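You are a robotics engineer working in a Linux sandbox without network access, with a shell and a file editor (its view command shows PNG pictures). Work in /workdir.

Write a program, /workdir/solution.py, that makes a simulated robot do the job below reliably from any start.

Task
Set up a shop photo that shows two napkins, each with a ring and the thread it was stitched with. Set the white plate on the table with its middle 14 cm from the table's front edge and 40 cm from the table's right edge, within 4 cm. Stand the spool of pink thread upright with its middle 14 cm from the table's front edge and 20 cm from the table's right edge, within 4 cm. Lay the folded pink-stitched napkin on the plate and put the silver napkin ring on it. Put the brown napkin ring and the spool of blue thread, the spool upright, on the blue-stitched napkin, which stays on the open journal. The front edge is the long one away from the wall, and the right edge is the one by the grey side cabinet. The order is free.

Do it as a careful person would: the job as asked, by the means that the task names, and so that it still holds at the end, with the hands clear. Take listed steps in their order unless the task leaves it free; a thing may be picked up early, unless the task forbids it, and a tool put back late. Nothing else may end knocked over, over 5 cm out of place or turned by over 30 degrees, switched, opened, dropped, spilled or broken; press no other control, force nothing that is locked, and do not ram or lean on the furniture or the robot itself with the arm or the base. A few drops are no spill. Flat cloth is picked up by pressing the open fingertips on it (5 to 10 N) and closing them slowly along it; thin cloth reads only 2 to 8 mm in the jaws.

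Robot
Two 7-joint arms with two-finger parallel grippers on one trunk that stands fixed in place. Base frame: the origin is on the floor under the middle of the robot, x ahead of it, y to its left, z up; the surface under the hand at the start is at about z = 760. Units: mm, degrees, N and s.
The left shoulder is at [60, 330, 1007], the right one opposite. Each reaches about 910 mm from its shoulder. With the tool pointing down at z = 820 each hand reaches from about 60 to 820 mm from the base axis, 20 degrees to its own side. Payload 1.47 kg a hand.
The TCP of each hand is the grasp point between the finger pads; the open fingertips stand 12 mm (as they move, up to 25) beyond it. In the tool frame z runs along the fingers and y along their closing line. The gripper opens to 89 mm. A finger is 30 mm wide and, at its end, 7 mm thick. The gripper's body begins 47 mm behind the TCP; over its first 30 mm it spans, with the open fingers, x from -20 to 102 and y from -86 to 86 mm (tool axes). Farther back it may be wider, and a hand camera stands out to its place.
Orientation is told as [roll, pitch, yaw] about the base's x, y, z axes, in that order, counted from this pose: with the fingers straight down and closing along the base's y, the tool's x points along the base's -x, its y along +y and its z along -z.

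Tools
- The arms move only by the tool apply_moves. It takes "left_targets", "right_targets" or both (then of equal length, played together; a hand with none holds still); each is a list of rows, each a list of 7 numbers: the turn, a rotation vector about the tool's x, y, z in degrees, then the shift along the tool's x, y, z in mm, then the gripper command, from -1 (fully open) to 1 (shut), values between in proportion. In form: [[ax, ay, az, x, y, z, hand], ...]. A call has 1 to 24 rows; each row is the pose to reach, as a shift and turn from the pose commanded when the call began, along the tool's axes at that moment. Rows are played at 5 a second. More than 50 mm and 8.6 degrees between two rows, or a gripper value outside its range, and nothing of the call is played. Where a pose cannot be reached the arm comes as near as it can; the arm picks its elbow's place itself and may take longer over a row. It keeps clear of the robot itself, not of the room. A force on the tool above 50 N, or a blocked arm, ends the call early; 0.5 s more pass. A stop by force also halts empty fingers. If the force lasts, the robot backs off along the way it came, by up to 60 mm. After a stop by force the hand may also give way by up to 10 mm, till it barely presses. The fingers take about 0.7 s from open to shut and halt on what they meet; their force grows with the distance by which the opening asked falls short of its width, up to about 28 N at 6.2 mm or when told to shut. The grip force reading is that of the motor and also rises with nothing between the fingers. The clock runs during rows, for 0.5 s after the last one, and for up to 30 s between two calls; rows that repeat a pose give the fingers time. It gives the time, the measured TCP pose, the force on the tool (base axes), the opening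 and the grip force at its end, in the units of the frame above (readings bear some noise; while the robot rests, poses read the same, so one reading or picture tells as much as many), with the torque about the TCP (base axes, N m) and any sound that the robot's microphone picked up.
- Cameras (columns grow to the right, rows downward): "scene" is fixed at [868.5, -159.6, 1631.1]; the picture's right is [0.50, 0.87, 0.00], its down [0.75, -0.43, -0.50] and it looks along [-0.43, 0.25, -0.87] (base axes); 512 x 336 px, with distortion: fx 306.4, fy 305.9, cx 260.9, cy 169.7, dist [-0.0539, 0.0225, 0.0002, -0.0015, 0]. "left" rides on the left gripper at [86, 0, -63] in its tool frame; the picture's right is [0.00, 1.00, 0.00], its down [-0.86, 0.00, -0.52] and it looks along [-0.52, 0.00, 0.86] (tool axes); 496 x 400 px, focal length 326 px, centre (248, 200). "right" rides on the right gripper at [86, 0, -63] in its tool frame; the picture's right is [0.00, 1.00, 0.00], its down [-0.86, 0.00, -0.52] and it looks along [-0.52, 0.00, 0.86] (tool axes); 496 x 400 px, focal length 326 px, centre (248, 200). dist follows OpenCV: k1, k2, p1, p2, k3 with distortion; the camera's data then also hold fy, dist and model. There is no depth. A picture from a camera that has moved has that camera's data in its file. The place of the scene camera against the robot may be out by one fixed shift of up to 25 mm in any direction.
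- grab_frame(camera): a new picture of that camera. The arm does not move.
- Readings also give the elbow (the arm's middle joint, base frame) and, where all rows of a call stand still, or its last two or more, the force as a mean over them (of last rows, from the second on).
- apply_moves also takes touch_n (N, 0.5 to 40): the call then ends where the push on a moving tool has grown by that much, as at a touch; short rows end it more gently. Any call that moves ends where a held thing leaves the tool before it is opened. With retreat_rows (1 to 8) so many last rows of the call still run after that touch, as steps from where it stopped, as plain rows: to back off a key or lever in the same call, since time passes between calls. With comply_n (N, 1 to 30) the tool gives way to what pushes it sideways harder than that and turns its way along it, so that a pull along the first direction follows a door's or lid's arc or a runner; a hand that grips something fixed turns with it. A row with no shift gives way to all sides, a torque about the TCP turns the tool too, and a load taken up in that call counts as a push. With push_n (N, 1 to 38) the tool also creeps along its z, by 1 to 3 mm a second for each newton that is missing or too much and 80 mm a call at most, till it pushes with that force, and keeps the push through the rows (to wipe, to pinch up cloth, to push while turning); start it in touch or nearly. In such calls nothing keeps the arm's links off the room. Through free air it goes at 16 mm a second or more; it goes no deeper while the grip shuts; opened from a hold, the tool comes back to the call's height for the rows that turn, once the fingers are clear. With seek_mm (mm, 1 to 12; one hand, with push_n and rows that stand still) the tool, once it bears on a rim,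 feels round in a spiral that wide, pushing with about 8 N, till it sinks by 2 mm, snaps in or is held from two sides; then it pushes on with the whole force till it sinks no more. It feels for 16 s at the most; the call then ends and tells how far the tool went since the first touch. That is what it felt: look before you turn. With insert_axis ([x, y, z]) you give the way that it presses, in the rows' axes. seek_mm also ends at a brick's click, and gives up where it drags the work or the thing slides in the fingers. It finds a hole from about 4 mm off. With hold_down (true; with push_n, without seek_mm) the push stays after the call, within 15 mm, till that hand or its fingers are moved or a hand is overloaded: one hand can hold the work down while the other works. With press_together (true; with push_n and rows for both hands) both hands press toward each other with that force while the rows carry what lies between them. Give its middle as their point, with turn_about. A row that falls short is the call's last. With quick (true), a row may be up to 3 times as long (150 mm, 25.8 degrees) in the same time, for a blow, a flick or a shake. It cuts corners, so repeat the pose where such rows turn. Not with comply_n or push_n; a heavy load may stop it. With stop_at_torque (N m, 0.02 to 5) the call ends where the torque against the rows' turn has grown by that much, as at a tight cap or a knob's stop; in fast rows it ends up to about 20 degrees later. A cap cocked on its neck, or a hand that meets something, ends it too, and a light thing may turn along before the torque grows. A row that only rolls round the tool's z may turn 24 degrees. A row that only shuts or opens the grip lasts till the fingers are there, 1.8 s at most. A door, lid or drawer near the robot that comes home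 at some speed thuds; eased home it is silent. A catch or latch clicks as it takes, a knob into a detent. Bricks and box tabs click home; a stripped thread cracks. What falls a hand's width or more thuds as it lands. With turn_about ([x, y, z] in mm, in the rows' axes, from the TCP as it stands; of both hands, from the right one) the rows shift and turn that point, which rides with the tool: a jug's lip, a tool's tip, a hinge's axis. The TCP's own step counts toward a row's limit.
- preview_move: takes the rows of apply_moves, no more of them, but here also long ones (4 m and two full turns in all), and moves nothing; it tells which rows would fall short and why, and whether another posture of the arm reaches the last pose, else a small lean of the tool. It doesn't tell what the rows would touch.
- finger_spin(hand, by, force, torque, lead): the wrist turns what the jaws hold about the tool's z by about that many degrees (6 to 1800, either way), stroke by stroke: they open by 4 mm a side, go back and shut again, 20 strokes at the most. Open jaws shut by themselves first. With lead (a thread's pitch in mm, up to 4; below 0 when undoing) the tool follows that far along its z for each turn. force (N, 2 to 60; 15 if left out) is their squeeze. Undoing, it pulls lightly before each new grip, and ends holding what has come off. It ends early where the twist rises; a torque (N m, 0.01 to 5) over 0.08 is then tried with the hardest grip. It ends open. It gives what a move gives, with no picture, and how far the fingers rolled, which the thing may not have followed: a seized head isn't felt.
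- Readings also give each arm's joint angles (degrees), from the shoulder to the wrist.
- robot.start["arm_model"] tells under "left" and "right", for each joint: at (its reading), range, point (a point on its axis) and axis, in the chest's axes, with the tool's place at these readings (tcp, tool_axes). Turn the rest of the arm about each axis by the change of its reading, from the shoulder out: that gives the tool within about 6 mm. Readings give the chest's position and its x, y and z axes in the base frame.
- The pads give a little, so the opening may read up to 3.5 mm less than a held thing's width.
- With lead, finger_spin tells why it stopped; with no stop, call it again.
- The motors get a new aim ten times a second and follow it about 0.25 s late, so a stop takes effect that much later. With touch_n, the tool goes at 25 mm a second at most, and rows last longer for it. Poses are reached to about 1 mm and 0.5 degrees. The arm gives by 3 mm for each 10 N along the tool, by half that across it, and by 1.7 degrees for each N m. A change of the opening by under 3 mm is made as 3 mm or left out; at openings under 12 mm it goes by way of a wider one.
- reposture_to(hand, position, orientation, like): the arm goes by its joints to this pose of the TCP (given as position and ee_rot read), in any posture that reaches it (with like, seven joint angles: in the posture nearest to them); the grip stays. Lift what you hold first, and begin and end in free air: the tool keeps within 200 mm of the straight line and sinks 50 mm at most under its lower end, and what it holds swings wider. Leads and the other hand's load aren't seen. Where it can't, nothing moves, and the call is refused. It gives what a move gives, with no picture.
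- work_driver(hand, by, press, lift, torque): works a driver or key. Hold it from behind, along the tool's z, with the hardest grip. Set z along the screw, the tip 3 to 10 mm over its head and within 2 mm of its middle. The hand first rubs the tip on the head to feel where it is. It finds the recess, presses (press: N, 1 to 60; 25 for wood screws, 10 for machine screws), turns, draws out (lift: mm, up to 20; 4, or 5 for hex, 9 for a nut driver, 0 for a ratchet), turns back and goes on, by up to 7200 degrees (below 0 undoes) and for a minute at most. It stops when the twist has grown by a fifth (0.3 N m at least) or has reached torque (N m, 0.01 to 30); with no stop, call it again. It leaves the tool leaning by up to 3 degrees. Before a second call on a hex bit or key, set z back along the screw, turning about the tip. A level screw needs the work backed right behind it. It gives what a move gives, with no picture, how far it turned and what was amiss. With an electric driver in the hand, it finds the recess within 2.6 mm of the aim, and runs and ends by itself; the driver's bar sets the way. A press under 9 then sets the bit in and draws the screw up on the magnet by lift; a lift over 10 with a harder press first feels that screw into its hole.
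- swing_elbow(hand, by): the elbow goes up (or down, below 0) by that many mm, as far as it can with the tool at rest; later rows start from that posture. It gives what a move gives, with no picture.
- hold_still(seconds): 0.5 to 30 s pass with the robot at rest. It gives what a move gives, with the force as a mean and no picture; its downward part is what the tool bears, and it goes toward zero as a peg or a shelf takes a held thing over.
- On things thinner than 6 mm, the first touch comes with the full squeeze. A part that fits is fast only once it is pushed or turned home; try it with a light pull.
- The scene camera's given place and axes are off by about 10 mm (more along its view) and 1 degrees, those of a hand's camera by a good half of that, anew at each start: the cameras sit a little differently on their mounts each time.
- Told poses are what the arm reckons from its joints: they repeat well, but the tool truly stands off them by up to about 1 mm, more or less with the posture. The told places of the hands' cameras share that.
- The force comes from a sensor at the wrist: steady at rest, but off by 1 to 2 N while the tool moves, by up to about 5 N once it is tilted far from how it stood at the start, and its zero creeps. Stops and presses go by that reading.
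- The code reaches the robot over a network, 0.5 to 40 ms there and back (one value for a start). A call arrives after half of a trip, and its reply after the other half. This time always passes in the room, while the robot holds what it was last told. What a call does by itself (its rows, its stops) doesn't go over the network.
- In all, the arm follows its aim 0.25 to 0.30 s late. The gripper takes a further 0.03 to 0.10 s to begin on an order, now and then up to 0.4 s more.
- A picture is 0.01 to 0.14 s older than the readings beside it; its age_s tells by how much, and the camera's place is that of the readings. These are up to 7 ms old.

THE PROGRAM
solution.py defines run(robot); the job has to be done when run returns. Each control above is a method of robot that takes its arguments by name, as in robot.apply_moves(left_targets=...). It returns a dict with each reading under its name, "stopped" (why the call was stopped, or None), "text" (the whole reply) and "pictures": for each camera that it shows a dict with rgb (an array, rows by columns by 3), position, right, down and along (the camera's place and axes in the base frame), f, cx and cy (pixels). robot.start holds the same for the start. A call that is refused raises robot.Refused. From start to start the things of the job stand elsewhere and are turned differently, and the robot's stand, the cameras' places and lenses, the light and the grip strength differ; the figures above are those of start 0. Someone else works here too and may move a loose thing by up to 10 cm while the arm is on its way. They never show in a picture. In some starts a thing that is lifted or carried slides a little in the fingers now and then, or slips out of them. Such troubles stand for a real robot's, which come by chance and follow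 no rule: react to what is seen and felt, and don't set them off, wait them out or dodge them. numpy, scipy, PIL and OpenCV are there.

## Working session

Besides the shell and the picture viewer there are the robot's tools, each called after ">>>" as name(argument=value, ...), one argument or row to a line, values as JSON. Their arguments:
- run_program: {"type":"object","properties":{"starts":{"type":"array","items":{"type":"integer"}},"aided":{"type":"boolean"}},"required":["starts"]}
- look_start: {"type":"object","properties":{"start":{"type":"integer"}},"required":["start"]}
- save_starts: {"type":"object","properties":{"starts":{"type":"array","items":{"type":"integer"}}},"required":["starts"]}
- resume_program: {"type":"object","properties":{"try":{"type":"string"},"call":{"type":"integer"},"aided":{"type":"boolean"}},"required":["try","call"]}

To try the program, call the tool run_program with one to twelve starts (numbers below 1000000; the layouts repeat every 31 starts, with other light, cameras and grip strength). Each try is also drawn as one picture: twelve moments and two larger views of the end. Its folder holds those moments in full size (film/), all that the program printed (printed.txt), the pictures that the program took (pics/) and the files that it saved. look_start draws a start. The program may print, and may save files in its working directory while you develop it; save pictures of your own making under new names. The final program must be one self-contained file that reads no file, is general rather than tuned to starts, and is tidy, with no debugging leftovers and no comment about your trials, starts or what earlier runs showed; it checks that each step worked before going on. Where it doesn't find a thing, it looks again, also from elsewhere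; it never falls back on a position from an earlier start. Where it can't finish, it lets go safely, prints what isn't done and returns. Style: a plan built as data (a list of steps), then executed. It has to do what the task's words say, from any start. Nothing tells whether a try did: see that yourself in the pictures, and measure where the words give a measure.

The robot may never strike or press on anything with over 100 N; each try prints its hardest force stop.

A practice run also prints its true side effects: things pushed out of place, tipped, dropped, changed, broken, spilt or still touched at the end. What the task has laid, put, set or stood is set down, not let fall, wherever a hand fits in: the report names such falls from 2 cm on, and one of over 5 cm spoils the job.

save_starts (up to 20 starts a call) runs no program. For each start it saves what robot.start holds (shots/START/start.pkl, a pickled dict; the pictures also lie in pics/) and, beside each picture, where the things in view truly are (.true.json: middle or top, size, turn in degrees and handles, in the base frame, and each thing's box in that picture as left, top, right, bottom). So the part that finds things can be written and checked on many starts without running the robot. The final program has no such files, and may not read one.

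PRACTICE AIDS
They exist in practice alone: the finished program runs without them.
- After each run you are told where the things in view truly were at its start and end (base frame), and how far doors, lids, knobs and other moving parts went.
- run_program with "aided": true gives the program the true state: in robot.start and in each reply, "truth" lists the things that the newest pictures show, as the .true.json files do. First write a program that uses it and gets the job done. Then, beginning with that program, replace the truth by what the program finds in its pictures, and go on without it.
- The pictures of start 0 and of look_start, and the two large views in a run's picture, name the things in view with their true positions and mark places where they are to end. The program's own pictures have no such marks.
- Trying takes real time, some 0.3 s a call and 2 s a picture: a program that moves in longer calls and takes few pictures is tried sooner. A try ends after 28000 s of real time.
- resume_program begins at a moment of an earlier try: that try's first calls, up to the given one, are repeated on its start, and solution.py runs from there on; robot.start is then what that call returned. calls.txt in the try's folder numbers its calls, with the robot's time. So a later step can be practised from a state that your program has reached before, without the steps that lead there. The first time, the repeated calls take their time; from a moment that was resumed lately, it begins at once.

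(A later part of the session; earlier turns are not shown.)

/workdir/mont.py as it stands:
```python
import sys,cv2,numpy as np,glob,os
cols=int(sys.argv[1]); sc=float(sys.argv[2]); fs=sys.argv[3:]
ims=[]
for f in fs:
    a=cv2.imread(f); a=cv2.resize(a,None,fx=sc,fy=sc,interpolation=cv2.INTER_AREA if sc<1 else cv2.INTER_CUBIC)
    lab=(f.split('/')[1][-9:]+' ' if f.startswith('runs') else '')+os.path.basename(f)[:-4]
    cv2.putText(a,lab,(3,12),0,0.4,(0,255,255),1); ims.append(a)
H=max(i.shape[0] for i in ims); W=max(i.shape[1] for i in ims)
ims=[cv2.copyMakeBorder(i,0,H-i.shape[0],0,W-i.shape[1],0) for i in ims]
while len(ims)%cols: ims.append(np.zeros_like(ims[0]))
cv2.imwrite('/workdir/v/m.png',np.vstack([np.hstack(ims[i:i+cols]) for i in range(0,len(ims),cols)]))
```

View /workdir/v/m.png

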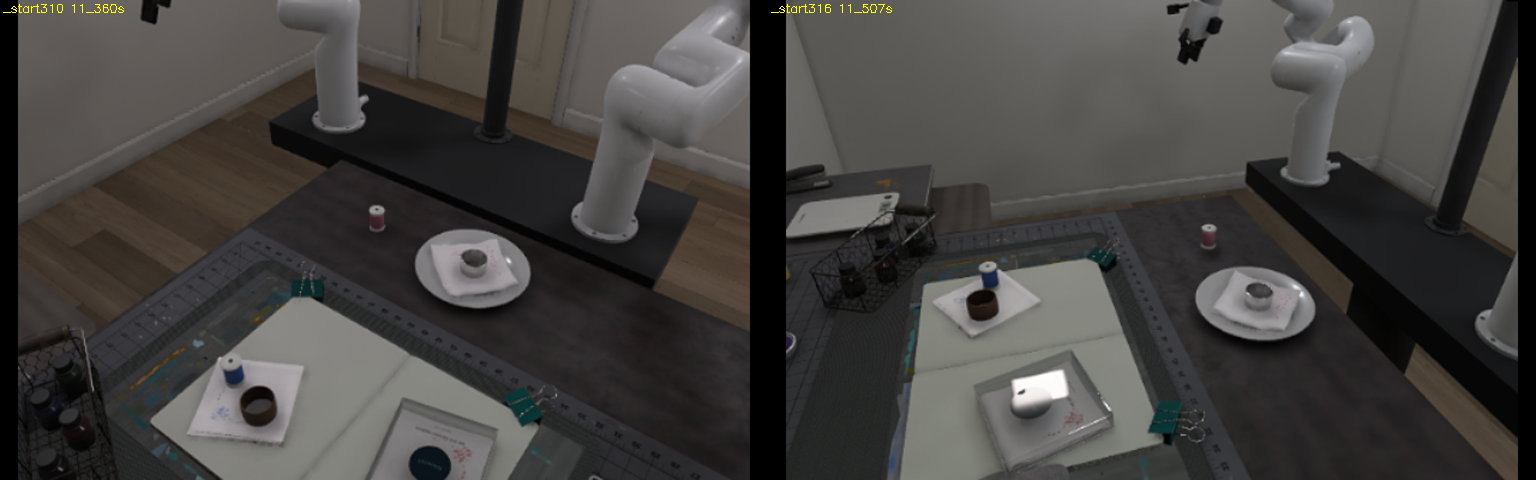

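>>> run_program(
  starts=[313,317,319,322,326,329,335,338],
)

```text
start 313: the program ran to its end; ended at 369 s after 253 calls; force stops 0; side effects: none; picture: runs/041_start313/film.png
truly, at the start (base frame, mm): white plate middle [372.0, 239.0, 768.0], turned -85.0 degrees; thread spool middle [653.0, -210.0, 783.0], turned -143.0 degrees; thread spool middle [756.0, -199.0, 783.0], turned -13.0 degrees; blue stitched napkin middle [816.0, 43.0, 785.0], its own corners [[900.0, 18.0, 783.0], [898.0, 24.0, 785.0], [894.0, 21.0, 786.0], [895.0, 19.0, 786.0]], 27% lying open; napkin ring middle [422.0, -165.0, 774.0], turned 78.0 degrees; pink stitched napkin middle [395.0, 411.0, 762.0], its own corners [[309.0, 411.0, 761.0], [311.0, 407.0, 762.0], [314.0, 409.0, 763.0], [313.0, 413.0, 763.0]], 27% lying open; napkin ring middle [303.0, -195.0, 774.0], turned 134.0 degrees; right clip lever middle [614.0, -30.0, 788.0], turned to -1.3 degrees (shut -29.0, open 20.0); binder clip middle [602.0, -39.0, 780.0], turned -52.0 degrees; left clip lever middle [612.0, 348.0, 788.0], turned to -1.4 degrees (shut -29.0, open 20.0); binder clip middle [599.0, 356.0, 780.0], turned -123.0 degrees; napkin box lid middle [750.0, 293.0, 808.0], turned to -0.0 degrees (shut 0.0, open 150.0); red stitched napkin middle [754.0, 295.0, 786.0], its own corners [[680.0, 339.0, 786.0], [680.0, 336.0, 786.0], [684.0, 337.0, 788.0], [684.0, 340.0, 788.0]], 27% lying open; clear napkin box middle [754.0, 294.0, 795.0], turned -76.0 degrees
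truly, at the end (base frame, mm): white plate middle [399.0, 151.0, 768.0], turned -86.0 degrees; thread spool middle [404.0, -47.0, 781.0], turned -116.0 degrees; thread spool middle [806.0, 8.0, 807.0], turned 15.0 degrees; blue stitched napkin middle [816.0, 43.0, 785.0], its own corners [[900.0, 18.0, 783.0], [898.0, 24.0, 785.0], [894.0, 21.0, 786.0], [895.0, 19.0, 786.0]], 27% lying open; napkin ring middle [821.0, 70.0, 799.0], turned 114.0 degrees; pink stitched napkin middle [396.0, 152.0, 768.0], its own corners [[315.0, 150.0, 775.0], [315.0, 147.0, 776.0], [319.0, 148.0, 776.0], [317.0, 153.0, 782.0]], 26% lying open; napkin ring middle [397.0, 152.0, 782.0], turned 169.0 degrees
truly, parts that move: right clip lever turns from -29 (shut) to 20 (open) degrees: -1.3 at the start, -1.3 to -1.3 on the way, -1.3 at the end; left clip lever turns from -29 (shut) to 20 (open) degrees: -1.4 at the start, -1.4 to -1.4 on the way, -1.4 at the end; napkin box lid turns from 0 (shut) to 150 (open) degrees: -0 at the start, -0 to -0 on the way, -0 at the end; journal cover turns from 180 (shut) to 0 (open) degrees: -0 at the start, -0 to -0 on the way, -0 at the end; basket handle turns from 0 (shut) to 180 (open) degrees: -0 at the start, -0 to -0 on the way, -0 at the end
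Everything is in its place.

start 317: the program ran to its end; ended at 366 s after 249 calls; force stops 0; side effects: none; picture: runs/041_start317/film.png
truly, at the start (base frame, mm): white plate middle [325.0, 167.0, 768.0], turned 154.0 degrees; table front strip top [345.0, 630.0, 760.0], turned -90.0 degrees; thread spool middle [514.0, -94.0, 783.0], turned -61.0 degrees; thread spool middle [694.0, -107.0, 783.0], turned -95.0 degrees; blue stitched napkin middle [766.0, 143.0, 785.0], its own corners [[850.0, 118.0, 783.0], [848.0, 124.0, 785.0], [844.0, 121.0, 786.0], [845.0, 119.0, 786.0]], 27% lying open; napkin ring middle [447.0, -10.0, 774.0], turned -94.0 degrees; pink stitched napkin middle [345.0, 510.0, 762.0], its own corners [[258.0, 510.0, 761.0], [261.0, 505.0, 762.0], [263.0, 508.0, 763.0], [262.0, 511.0, 763.0]], 27% lying open; napkin ring middle [323.0, -33.0, 774.0], turned 76.0 degrees; left clip lever middle [562.0, 448.0, 788.0], turned to -1.4 degrees (shut -29.0, open 20.0); right clip lever middle [564.0, 70.0, 788.0], turned to -1.3 degrees (shut -29.0, open 20.0); binder clip middle [549.0, 456.0, 780.0], turned -123.0 degrees; binder clip middle [552.0, 61.0, 780.0], turned -52.0 degrees; napkin box lid middle [700.0, 393.0, 808.0], turned to -0.0 degrees (shut 0.0, open 150.0); clear napkin box middle [704.0, 394.0, 795.0], turned -76.0 degrees; red stitched napkin middle [704.0, 395.0, 786.0], its own corners [[630.0, 439.0, 786.0], [630.0, 436.0, 786.0], [634.0, 437.0, 788.0], [634.0, 440.0, 788.0]], 27% lying open; art journal middle [719.0, 166.0, 775.0], turned -90.0 degrees
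truly, at the end (base frame, mm): white plate middle [355.0, 254.0, 768.0], turned 154.0 degrees; table front strip top [345.0, 630.0, 760.0], turned -90.0 degrees; thread spool middle [351.0, 50.0, 781.0], turned -36.0 degrees; thread spool middle [756.0, 108.0, 807.0], turned -79.0 degrees; blue stitched napkin middle [766.0, 143.0, 785.0], its own corners [[850.0, 118.0, 783.0], [848.0, 124.0, 785.0], [844.0, 121.0, 786.0], [845.0, 119.0, 786.0]], 27% lying open; napkin ring middle [771.0, 172.0, 799.0], turned -64.0 degrees; pink stitched napkin middle [352.0, 256.0, 768.0], its own corners [[271.0, 255.0, 774.0], [273.0, 250.0, 775.0], [274.0, 255.0, 775.0], [271.0, 256.0, 777.0]], 26% lying open; napkin ring middle [353.0, 255.0, 782.0], turned 117.0 degrees; left clip lever middle [562.0, 448.0, 788.0], turned to -1.4 degrees (shut -29.0, open 20.0); binder clip middle [549.0, 456.0, 780.0], turned -123.0 degrees
truly, parts that move: left clip lever turns from -29 (shut) to 20 (open) degrees: -1.4 at the start, -1.4 to -1.4 on the way, -1.4 at the end; right clip lever turns from -29 (shut) to 20 (open) degrees: -1.3 at the start, -1.3 to -1.3 on the way, -1.3 at the end; napkin box lid turns from 0 (shut) to 150 (open) degrees: -0 at the start, -0 to -0 on the way, -0 at the end; journal cover turns from 180 (shut) to 0 (open) degrees: -0 at the start, -0 to -0 on the way, -0 at the end; basket handle turns from 0 (shut) to 180 (open) degrees: -0 at the start, -0 to -0 on the way, -0 at the end; pull-out board slides from 0 (shut) to 115 (open) mm: 114.5 at the start, 114.5 to 114.5 on the way, 114.5 at the end
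Everything is in its place.

start 319: the program ran to its end; ended at 407 s after 282 calls; force stops 0; side effects: none; picture: runs/041_start319/film.png
truly, at the start (base frame, mm): white plate middle [316.0, 251.0, 768.0], turned 153.0 degrees; table front strip top [345.0, 530.0, 760.0], turned -90.0 degrees; thread spool middle [540.0, -190.0, 783.0], turned -90.0 degrees; thread spool middle [593.0, -182.0, 783.0], turned 119.0 degrees; blue stitched napkin middle [766.0, 43.0, 785.0], its own corners [[850.0, 18.0, 783.0], [848.0, 24.0, 785.0], [844.0, 21.0, 786.0], [845.0, 19.0, 786.0]], 27% lying open; napkin ring middle [464.0, -142.0, 774.0], turned 34.0 degrees; pink stitched napkin middle [345.0, 410.0, 762.0], its own corners [[258.0, 408.0, 761.0], [261.0, 404.0, 762.0], [263.0, 408.0, 763.0], [262.0, 411.0, 763.0]], 27% lying open; napkin ring middle [291.0, -153.0, 774.0], turned -117.0 degrees; left clip lever middle [562.0, 348.0, 788.0], turned to -1.4 degrees (shut -29.0, open 20.0); binder clip middle [549.0, 356.0, 780.0], turned -123.0 degrees; right clip lever middle [564.0, -30.0, 788.0], turned to -1.3 degrees (shut -29.0, open 20.0); napkin box lid middle [700.0, 293.0, 808.0], turned to -0.0 degrees (shut 0.0, open 150.0); binder clip middle [552.0, -39.0, 780.0], turned -52.0 degrees; red stitched napkin middle [704.0, 295.0, 786.0], its own corners [[630.0, 339.0, 786.0], [630.0, 336.0, 786.0], [634.0, 337.0, 788.0], [634.0, 340.0, 788.0]], 27% lying open; clear napkin box middle [704.0, 294.0, 795.0], turned -76.0 degrees; journal cover middle [720.0, 275.0, 776.0], turned to -0.0 degrees (shut 180.0, open 0.0)
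truly, at the end (base frame, mm): white plate middle [354.0, 149.0, 768.0], turned 152.0 degrees; table front strip top [345.0, 530.0, 760.0], turned -90.0 degrees; thread spool middle [352.0, -49.0, 781.0], turned -62.0 degrees; thread spool middle [758.0, 8.0, 807.0], turned 154.0 degrees; blue stitched napkin middle [766.0, 43.0, 785.0], its own corners [[850.0, 18.0, 783.0], [848.0, 24.0, 785.0], [844.0, 21.0, 786.0], [845.0, 19.0, 786.0]], 27% lying open; napkin ring middle [772.0, 72.0, 799.0], turned 62.0 degrees; pink stitched napkin middle [349.0, 147.0, 769.0], its own corners [[271.0, 126.0, 776.0], [273.0, 121.0, 776.0], [275.0, 125.0, 776.0], [272.0, 125.0, 778.0]], 26% lying open; napkin ring middle [350.0, 146.0, 782.0], turned -91.0 degrees
truly, parts that move: left clip lever turns from -29 (shut) to 20 (open) degrees: -1.4 at the start, -1.4 to -1.4 on the way, -1.4 at the end; right clip lever turns from -29 (shut) to 20 (open) degrees: -1.3 at the start, -1.3 to -1.3 on the way, -1.3 at the end; napkin box lid turns from 0 (shut) to 150 (open) degrees: -0 at the start, -0 to -0 on the way, -0 at the end; journal cover turns from 180 (shut) to 0 (open) degrees: -0 at the start, -0 to -0 on the way, -0 at the end; basket handle turns from 0 (shut) to 180 (open) degrees: -0 at the start, -0 to -0 on the way, -0 at the end
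Setback with the silver ring: the silver ring is not seen where it was
Everything is in its place.

start 322: the program ran to its end; ended at 391 s after 260 calls; force stops 0; side effects: none; picture: runs/041_start322/film.png
truly, at the start (base frame, mm): white plate middle [319.0, 107.0, 768.0], turned 32.0 degrees; table front strip top [345.0, 630.0, 760.0], turned -90.0 degrees; thread spool middle [548.0, -116.0, 783.0], turned -132.0 degrees; thread spool middle [673.0, -116.0, 783.0], turned -178.0 degrees; blue stitched napkin middle [766.0, 143.0, 785.0], its own corners [[850.0, 118.0, 783.0], [848.0, 124.0, 785.0], [844.0, 121.0, 786.0], [845.0, 119.0, 786.0]], 27% lying open; napkin ring middle [452.0, -91.0, 774.0], turned 127.0 degrees; pink stitched napkin middle [345.0, 510.0, 762.0], its own corners [[258.0, 510.0, 761.0], [261.0, 505.0, 762.0], [263.0, 508.0, 763.0], [262.0, 511.0, 763.0]], 27% lying open; napkin ring middle [287.0, -89.0, 774.0], turned 152.0 degrees; left clip lever middle [562.0, 448.0, 788.0], turned to -1.4 degrees (shut -29.0, open 20.0); right clip lever middle [564.0, 70.0, 788.0], turned to -1.3 degrees (shut -29.0, open 20.0); binder clip middle [552.0, 61.0, 780.0], turned -52.0 degrees; binder clip middle [549.0, 456.0, 780.0], turned -123.0 degrees; napkin box lid middle [700.0, 393.0, 808.0], turned to -0.0 degrees (shut 0.0, open 150.0); clear napkin box middle [704.0, 394.0, 795.0], turned -76.0 degrees; red stitched napkin middle [704.0, 395.0, 786.0], its own corners [[630.0, 439.0, 786.0], [630.0, 436.0, 786.0], [634.0, 437.0, 788.0], [634.0, 440.0, 788.0]], 27% lying open; journal cover middle [720.0, 375.0, 776.0], turned to -0.0 degrees (shut 180.0, open 0.0)
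truly, at the end (base frame, mm): white plate middle [353.0, 252.0, 768.0], turned 32.0 degrees; table front strip top [345.0, 630.0, 760.0], turned -90.0 degrees; thread spool middle [353.0, 51.0, 781.0], turned -103.0 degrees; thread spool middle [756.0, 107.0, 807.0], turned -159.0 degrees; blue stitched napkin middle [766.0, 143.0, 785.0], its own corners [[850.0, 118.0, 783.0], [848.0, 124.0, 785.0], [844.0, 121.0, 786.0], [845.0, 119.0, 786.0]], 27% lying open; napkin ring middle [771.0, 170.0, 799.0], turned 161.0 degrees; pink stitched napkin middle [357.0, 251.0, 768.0], its own corners [[278.0, 251.0, 772.0], [277.0, 245.0, 773.0], [278.0, 250.0, 773.0], [276.0, 251.0, 777.0]], 26% lying open; napkin ring middle [356.0, 252.0, 782.0], turned -160.0 degrees; left clip lever middle [562.0, 448.0, 788.0], turned to -1.4 degrees (shut -29.0, open 20.0); binder clip middle [549.0, 456.0, 780.0], turned -123.0 degrees
truly, parts that move: left clip lever turns from -29 (shut) to 20 (open) degrees: -1.4 at the start, -1.4 to -1.4 on the way, -1.4 at the end; right clip lever turns from -29 (shut) to 20 (open) degrees: -1.3 at the start, -1.3 to -1.3 on the way, -1.3 at the end; napkin box lid turns from 0 (shut) to 150 (open) degrees: -0 at the start, -0 to -0 on the way, -0 at the end; journal cover turns from 180 (shut) to 0 (open) degrees: -0 at the start, -0 to -0 on the way, -0 at the end; basket handle turns from 0 (shut) to 180 (open) degrees: -0 at the start, -0 to -0 on the way, -0 at the end
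Everything is in its place.

start 326: the program ran to its end; ended at 359 s after 252 calls; force stops 0; side effects: none; picture: runs/041_start326/film.png
truly, at the start (base frame, mm): white plate middle [371.0, 249.0, 768.0], turned -18.0 degrees; table front strip top [395.0, 530.0, 760.0], turned -90.0 degrees; thread spool middle [652.0, -204.0, 783.0], turned -21.0 degrees; thread spool middle [780.0, -191.0, 783.0], turned -137.0 degrees; blue stitched napkin middle [816.0, 43.0, 785.0], its own corners [[900.0, 18.0, 783.0], [898.0, 24.0, 785.0], [894.0, 21.0, 786.0], [895.0, 19.0, 786.0]], 27% lying open; napkin ring middle [466.0, -170.0, 774.0], turned -47.0 degrees; pink stitched napkin middle [395.0, 410.0, 763.0], its own corners [[308.0, 409.0, 761.0], [310.0, 405.0, 762.0], [313.0, 408.0, 763.0], [312.0, 411.0, 763.0]], 27% lying open; napkin ring middle [317.0, -110.0, 774.0], turned 3.0 degrees; right clip lever middle [614.0, -30.0, 788.0], turned to -1.3 degrees (shut -29.0, open 20.0); binder clip middle [602.0, -39.0, 780.0], turned -52.0 degrees; basket handle middle [937.0, -216.0, 835.0], turned to -0.0 degrees (shut 0.0, open 180.0); left clip lever middle [612.0, 348.0, 788.0], turned to -1.4 degrees (shut -29.0, open 20.0); binder clip middle [599.0, 356.0, 780.0], turned -123.0 degrees; ink bottle middle [938.0, -173.0, 799.0], turned -90.0 degrees; stained plastic board middle [777.0, 29.0, 767.0], turned -90.0 degrees; art journal middle [769.0, 66.0, 775.0], turned -90.0 degrees
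truly, at the end (base frame, mm): white plate middle [400.0, 151.0, 768.0], turned -18.0 degrees; table front strip top [395.0, 530.0, 760.0], turned -90.0 degrees; thread spool middle [403.0, -46.0, 781.0], turned 9.0 degrees; thread spool middle [804.0, 10.0, 807.0], turned -123.0 degrees; blue stitched napkin middle [816.0, 43.0, 785.0], its own corners [[900.0, 18.0, 783.0], [898.0, 24.0, 785.0], [894.0, 21.0, 786.0], [895.0, 19.0, 786.0]], 27% lying open; napkin ring middle [819.0, 72.0, 799.0], turned -14.0 degrees; pink stitched napkin middle [403.0, 150.0, 769.0], its own corners [[323.0, 130.0, 773.0], [325.0, 130.0, 773.0], [330.0, 121.0, 773.0], [326.0, 121.0, 774.0]], 27% lying open; napkin ring middle [402.0, 151.0, 782.0], turned 38.0 degrees
truly, parts that move: right clip lever turns from -29 (shut) to 20 (open) degrees: -1.3 at the start, -1.3 to -1.3 on the way, -1.3 at the end; basket handle turns from 0 (shut) to 180 (open) degrees: -0 at the start, -0 to -0 on the way, -0 at the end; left clip lever turns from -29 (shut) to 20 (open) degrees: -1.4 at the start, -1.4 to -1.4 on the way, -1.4 at the end; napkin box lid turns from 0 (shut) to 150 (open) degrees: -0 at the start, -0 to -0 on the way, -0 at the end; journal cover turns from 180 (shut) to 0 (open) degrees: -0 at the start, -0 to -0 on the way, -0 at the end
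Everything is in its place.

start 329: the program ran to its end; ended at 489 s after 324 calls; force stops 0; side effects: none; picture: runs/041_start329/film.png
truly, at the start (base frame, mm): white plate middle [338.0, 107.0, 768.0], turned 19.0 degrees; table front strip top [345.0, 580.0, 760.0], turned -90.0 degrees; thread spool middle [553.0, -175.0, 783.0], turned -79.0 degrees; thread spool middle [621.0, -149.0, 783.0], turned 85.0 degrees; blue stitched napkin middle [766.0, 93.0, 785.0], its own corners [[850.0, 68.0, 783.0], [848.0, 74.0, 785.0], [844.0, 71.0, 786.0], [845.0, 69.0, 786.0]], 27% lying open; napkin ring middle [462.0, -106.0, 774.0], turned -3.0 degrees; pink stitched napkin middle [345.0, 460.0, 762.0], its own corners [[258.0, 460.0, 761.0], [261.0, 455.0, 762.0], [263.0, 458.0, 763.0], [262.0, 461.0, 763.0]], 27% lying open; napkin ring middle [336.0, -76.0, 774.0], turned 75.0 degrees; right clip lever middle [564.0, 20.0, 788.0], turned to -1.3 degrees (shut -29.0, open 20.0); left clip lever middle [562.0, 398.0, 788.0], turned to -1.4 degrees (shut -29.0, open 20.0); binder clip middle [552.0, 11.0, 780.0], turned -52.0 degrees; binder clip middle [549.0, 406.0, 780.0], turned -123.0 degrees; napkin box lid middle [700.0, 343.0, 808.0], turned to -0.0 degrees (shut 0.0, open 150.0); red stitched napkin middle [704.0, 345.0, 786.0], its own corners [[630.0, 389.0, 786.0], [630.0, 386.0, 786.0], [634.0, 387.0, 788.0], [634.0, 390.0, 788.0]], 27% lying open; clear napkin box middle [704.0, 344.0, 795.0], turned -76.0 degrees; art journal middle [719.0, 116.0, 775.0], turned -90.0 degrees
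truly, at the end (base frame, mm): white plate middle [369.0, 205.0, 768.0], turned 24.0 degrees; table front strip top [345.0, 580.0, 760.0], turned -90.0 degrees; thread spool middle [356.0, 5.0, 781.0], turned -48.0 degrees; thread spool middle [754.0, 60.0, 807.0], turned 88.0 degrees; blue stitched napkin middle [766.0, 93.0, 785.0], its own corners [[850.0, 68.0, 783.0], [848.0, 74.0, 785.0], [844.0, 71.0, 786.0], [845.0, 69.0, 786.0]], 27% lying open; napkin ring middle [770.0, 119.0, 799.0], turned 29.0 degrees; pink stitched napkin middle [369.0, 204.0, 768.0], its own corners [[287.0, 202.0, 774.0], [288.0, 198.0, 774.0], [291.0, 204.0, 774.0], [287.0, 205.0, 776.0]], 26% lying open; napkin ring middle [368.0, 205.0, 782.0], turned 113.0 degrees; left clip lever middle [562.0, 398.0, 788.0], turned to -1.4 degrees (shut -29.0, open 20.0); binder clip middle [549.0, 406.0, 780.0], turned -123.0 degrees
truly, parts that move: right clip lever turns from -29 (shut) to 20 (open) degrees: -1.3 at the start, -1.3 to -0.7 on the way, -1.3 at the end; left clip lever turns from -29 (shut) to 20 (open) degrees: -1.4 at the start, -1.4 to -1.4 on the way, -1.4 at the end; napkin box lid turns from 0 (shut) to 150 (open) degrees: -0 at the start, -0 to -0 on the way, -0 at the end; journal cover turns from 180 (shut) to 0 (open) degrees: -0 at the start, -0 to -0 on the way, -0 at the end; basket handle turns from 0 (shut) to 180 (open) degrees: -0 at the start, -0 to -0 on the way, -0 at the end
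Setback with the blue spool: the left hand was stopped in row 12 (left hand): the held thing left the tool
Everything is in its place.

start 335: the program ran to its end; ended at 383 s after 257 calls; force stops 0; side effects: none; picture: runs/041_start335/film.png
truly, at the start (base frame, mm): white plate middle [407.0, 106.0, 768.0], turned -10.0 degrees; table front strip top [395.0, 580.0, 760.0], turned -90.0 degrees; thread spool middle [614.0, -151.0, 783.0], turned 123.0 degrees; thread spool middle [751.0, -161.0, 783.0], turned -103.0 degrees; blue stitched napkin middle [816.0, 93.0, 785.0], its own corners [[900.0, 68.0, 783.0], [898.0, 74.0, 785.0], [894.0, 71.0, 786.0], [895.0, 69.0, 786.0]], 27% lying open; napkin ring middle [473.0, -73.0, 774.0], turned 59.0 degrees; pink stitched napkin middle [395.0, 460.0, 762.0], its own corners [[308.0, 460.0, 761.0], [311.0, 455.0, 762.0], [313.0, 458.0, 763.0], [312.0, 461.0, 763.0]], 27% lying open; napkin ring middle [388.0, -107.0, 774.0], turned -159.0 degrees; right clip lever middle [614.0, 20.0, 788.0], turned to -1.3 degrees (shut -29.0, open 20.0); binder clip middle [602.0, 11.0, 780.0], turned -52.0 degrees; left clip lever middle [612.0, 398.0, 788.0], turned to -1.4 degrees (shut -29.0, open 20.0); binder clip middle [599.0, 406.0, 780.0], turned -123.0 degrees
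truly, at the end (base frame, mm): white plate middle [403.0, 203.0, 768.0], turned -10.0 degrees; table front strip top [395.0, 580.0, 760.0], turned -90.0 degrees; thread spool middle [402.0, 1.0, 781.0], turned 149.0 degrees; thread spool middle [805.0, 57.0, 807.0], turned -72.0 degrees; blue stitched napkin middle [816.0, 93.0, 785.0], its own corners [[900.0, 68.0, 783.0], [898.0, 74.0, 785.0], [894.0, 71.0, 786.0], [895.0, 69.0, 786.0]], 27% lying open; napkin ring middle [821.0, 119.0, 799.0], turned 89.0 degrees; pink stitched napkin middle [403.0, 204.0, 768.0], its own corners [[321.0, 203.0, 774.0], [322.0, 198.0, 774.0], [325.0, 203.0, 774.0], [321.0, 204.0, 776.0]], 26% lying open; napkin ring middle [402.0, 204.0, 782.0], turned -126.0 degrees
truly, parts that move: right clip lever turns from -29 (shut) to 20 (open) degrees: -1.3 at the start, -1.3 to -1.3 on the way, -1.3 at the end; left clip lever turns from -29 (shut) to 20 (open) degrees: -1.4 at the start, -1.4 to -1.4 on the way, -1.4 at the end; napkin box lid turns from 0 (shut) to 150 (open) degrees: -0 at the start, -0 to -0 on the way, -0 at the end; journal cover turns from 180 (shut) to 0 (open) degrees: -0 at the start, -0 to -0 on the way, -0 at the end; basket handle turns from 0 (shut) to 180 (open) degrees: -0 at the start, -0 to -0 on the way, -0 at the end
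Everything is in its place.

start 338: the program ran to its end; ended at 414 s after 279 calls; force stops 0; side effects: none; picture: runs/041_start338/film.png
truly, at the start (base frame, mm): white plate middle [383.0, 72.0, 768.0], turned -31.0 degrees; table front strip top [395.0, 580.0, 760.0], turned -90.0 degrees; thread spool middle [632.0, -150.0, 783.0], turned -166.0 degrees; thread spool middle [780.0, -175.0, 783.0], turned 137.0 degrees; blue stitched napkin middle [816.0, 93.0, 785.0], its own corners [[900.0, 68.0, 783.0], [898.0, 74.0, 785.0], [894.0, 71.0, 786.0], [895.0, 69.0, 786.0]], 27% lying open; napkin ring middle [441.0, -150.0, 774.0], turned -76.0 degrees; pink stitched napkin middle [395.0, 460.0, 762.0], its own corners [[308.0, 460.0, 761.0], [311.0, 455.0, 762.0], [313.0, 458.0, 763.0], [312.0, 461.0, 763.0]], 27% lying open; napkin ring middle [345.0, -147.0, 774.0], turned 174.0 degrees; right clip lever middle [614.0, 20.0, 788.0], turned to -1.3 degrees (shut -29.0, open 20.0); binder clip middle [602.0, 11.0, 780.0], turned -52.0 degrees; left clip lever middle [612.0, 398.0, 788.0], turned to -1.4 degrees (shut -29.0, open 20.0); binder clip middle [599.0, 406.0, 780.0], turned -123.0 degrees; art journal middle [769.0, 116.0, 775.0], turned -90.0 degrees; napkin box lid middle [750.0, 343.0, 808.0], turned to -0.0 degrees (shut 0.0, open 150.0); stained plastic board middle [777.0, 79.0, 767.0], turned -90.0 degrees; clear napkin box middle [754.0, 344.0, 795.0], turned -76.0 degrees
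truly, at the end (base frame, mm): white plate middle [401.0, 202.0, 768.0], turned -31.0 degrees; table front strip top [395.0, 580.0, 760.0], turned -90.0 degrees; thread spool middle [402.0, 2.0, 781.0], turned -140.0 degrees; thread spool middle [806.0, 58.0, 807.0], turned 167.0 degrees; blue stitched napkin middle [816.0, 93.0, 785.0], its own corners [[900.0, 68.0, 783.0], [898.0, 74.0, 785.0], [894.0, 71.0, 786.0], [895.0, 69.0, 786.0]], 27% lying open; napkin ring middle [822.0, 119.0, 799.0], turned -39.0 degrees; pink stitched napkin middle [403.0, 202.0, 768.0], its own corners [[322.0, 201.0, 773.0], [323.0, 196.0, 773.0], [324.0, 201.0, 774.0], [321.0, 203.0, 775.0]], 26% lying open; napkin ring middle [402.0, 200.0, 782.0], turned -168.0 degrees
truly, parts that move: right clip lever turns from -29 (shut) to 20 (open) degrees: -1.3 at the start, -1.3 to -1.3 on the way, -1.3 at the end; left clip lever turns from -29 (shut) to 20 (open) degrees: -1.4 at the start, -1.4 to -1.4 on the way, -1.4 at the end; napkin box lid turns from 0 (shut) to 150 (open) degrees: -0 at the start, -0 to -0 on the way, -0 at the end; journal cover turns from 180 (shut) to 0 (open) degrees: -0 at the start, -0 to -0 on the way, -0 at the end; basket handle turns from 0 (shut) to 180 (open) degrees: -0 at the start, -0 to -0 on the way, -0 at the end
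Setback with the silver ring: the left hand was stopped in row 12 (left hand): the held thing left the tool
Everything is in its place.
```

```bash
cd /workdir && python3 mont.py 3 0.85 runs/041_start*/film/11_*; ls runs/041_start329/pics | wc -l; grep -n -i "left the tool" runs/041_start329/calls.txt | cut -c1-300; sed -n 1,6p runs/041_start329/calls.txt | cut -c1-250
```

```text
140
1 6.0 s reposture_to
2 11.1 s reposture_to
3 13.8 s apply_moves
4 13.8 s preview_move
5 15.2 s apply_moves
6 15.2 s grab_frame
```

View /workdir/v/m.png

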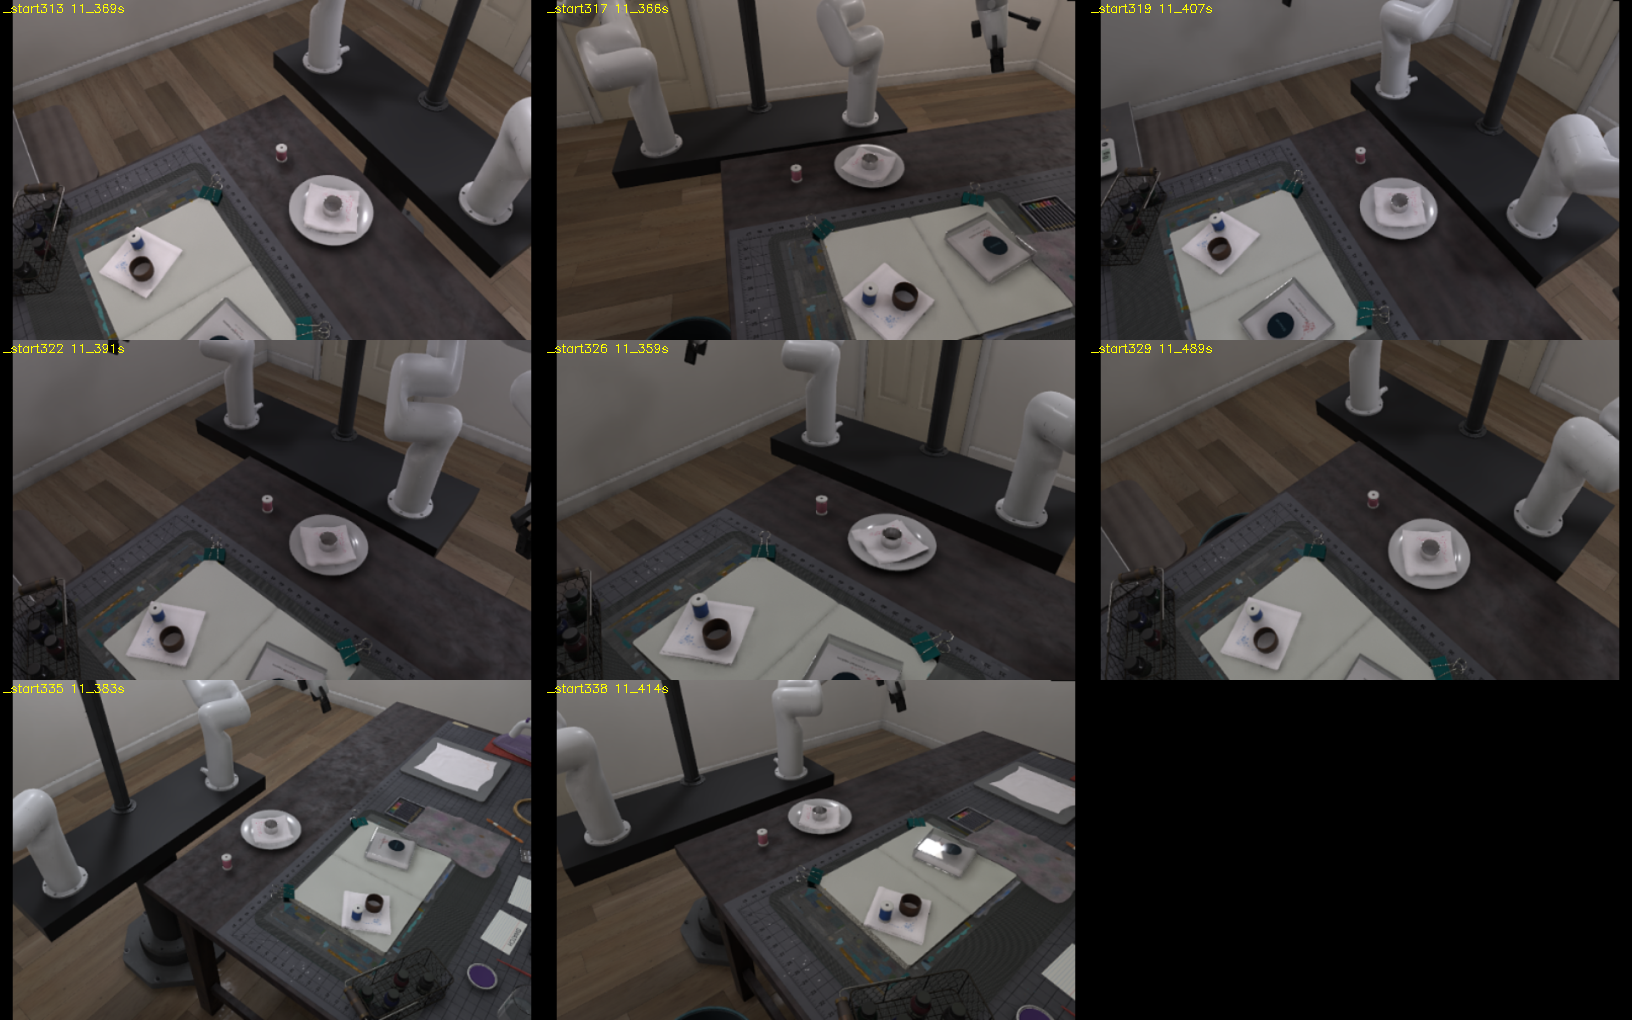

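View /workdir/runs/041_start329/film.png

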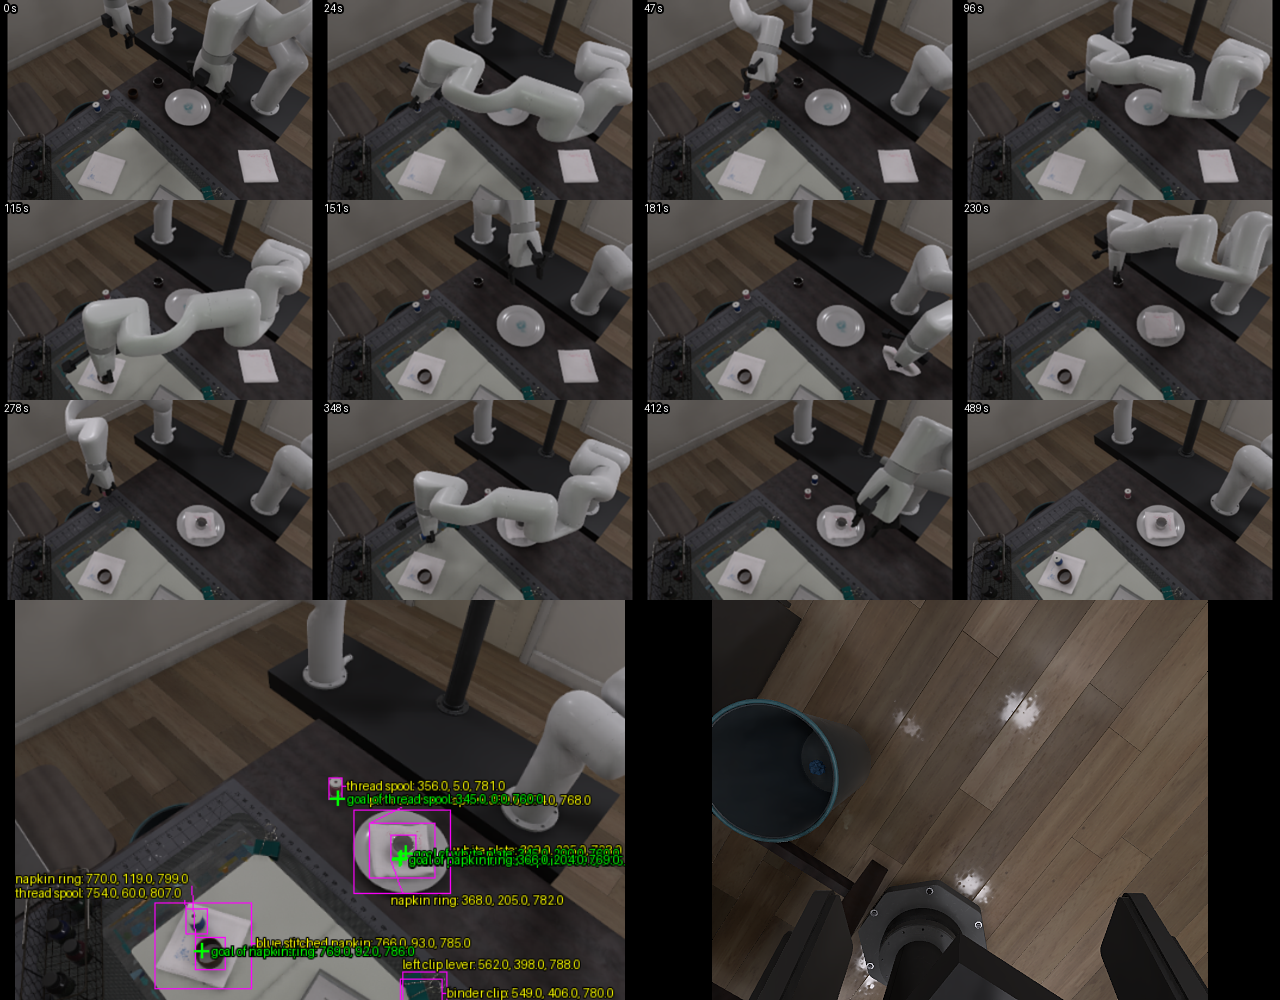

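```bash
cd /workdir && grep -n grab_frame runs/041_start329/calls.txt | awk '{printf "%d:%s@%s ", NR,$1,$2}' ; echo; ls runs/041_start329/pics/*.png | sed 's/.*\///' | tr '\n' ' '
```

```text
1:6:6@15.2 2:9:9@18.1 3:12:12@19.9 4:15:15@22.1 5:18:18@24.1 6:22:22@27.1 7:28:28@37.6 8:31:31@39.8 9:34:34@42.2 10:37:37@44.8 11:41:41@48.3 12:45:45@51.4 13:48:48@75.1 14:51:51@79.4 15:57:57@91.0 16:58:58@91.6 17:66:66@108.4 18:73:73@116.9 19:76:76@119.3 20:79:79@123.0 21:84:84@132.8 22:85:85@133.2 23:92:92@147.0 24:95:95@149.3 25:98:98@151.8 26:103:103@162.7 27:106:106@167.9 28:107:107@168.3 29:114:114@188.8 30:128:128@217.9 31:131:131@220.2 32:134:134@222.6 33:137:137@225.7 34:141:141@229.6 35:142:142@230.0 36:149:149@243.8 37:155:155@250.4 38:158:158@252.5 39:161:161@256.2 40:167:167@269.2 41:168:168@269.5 42:188:188@296.0 43:191:191@299.6 44:194:194@303.1 45:200:200@314.6 46:201:201@315.1 47:213:213@335.5 48:216:216@338.8 49:235:235@376.9 50:239:239@381.1 51:261:261@414.7 52:264:264@418.8 53:267:267@420.9 54:268:268@421.4 55:276:276@439.2 56:290:290@454.5 57:293:293@457.0 58:296:296@459.5 59:299:299@461.6 60:302:302@465.4 61:305:305@467.4 62:308:308@469.7 63:311:311@471.9 64:314:314@474.1 65:317:317@476.9 66:320:320@481.0 67:323:323@483.4 
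000_left.png 000_right.png 000_scene.png 008_left.png 012_left.png 015_left.png 018_left.png 022_left.png 026_left.png 033_right.png 037_right.png 040_right.png 043_right.png 048_right.png 052_right.png 056_right.png 060_right.png 067_left.png 068_left.png 079_left.png 087_left.png 090_left.png 094_left.png 100_right.png 101_right.png 109_right.png 112_right.png 116_right.png 122_left.png 126_left.png 127_left.png 135_left.png 152_left.png 155_left.png 158_left.png 161_left.png 166_left.png 167_left.png 175_left.png 181_left.png 184_left.png 187_left.png 194_right.png 195_right.png 217_right.png 220_right.png 223_right.png 230_left.png 231_left.png 244_left.png 247_left.png 268_left.png 272_left.png 296_left.png 299_left.png 302_left.png 303_left.png 312_left.png 326_left.png 329_left.png 333_left.png 336_left.png 339_left.png 342_left.png 345_left.png 348_left.png 351_left.png 354_left.png 357_left.png 360_left.png 
```

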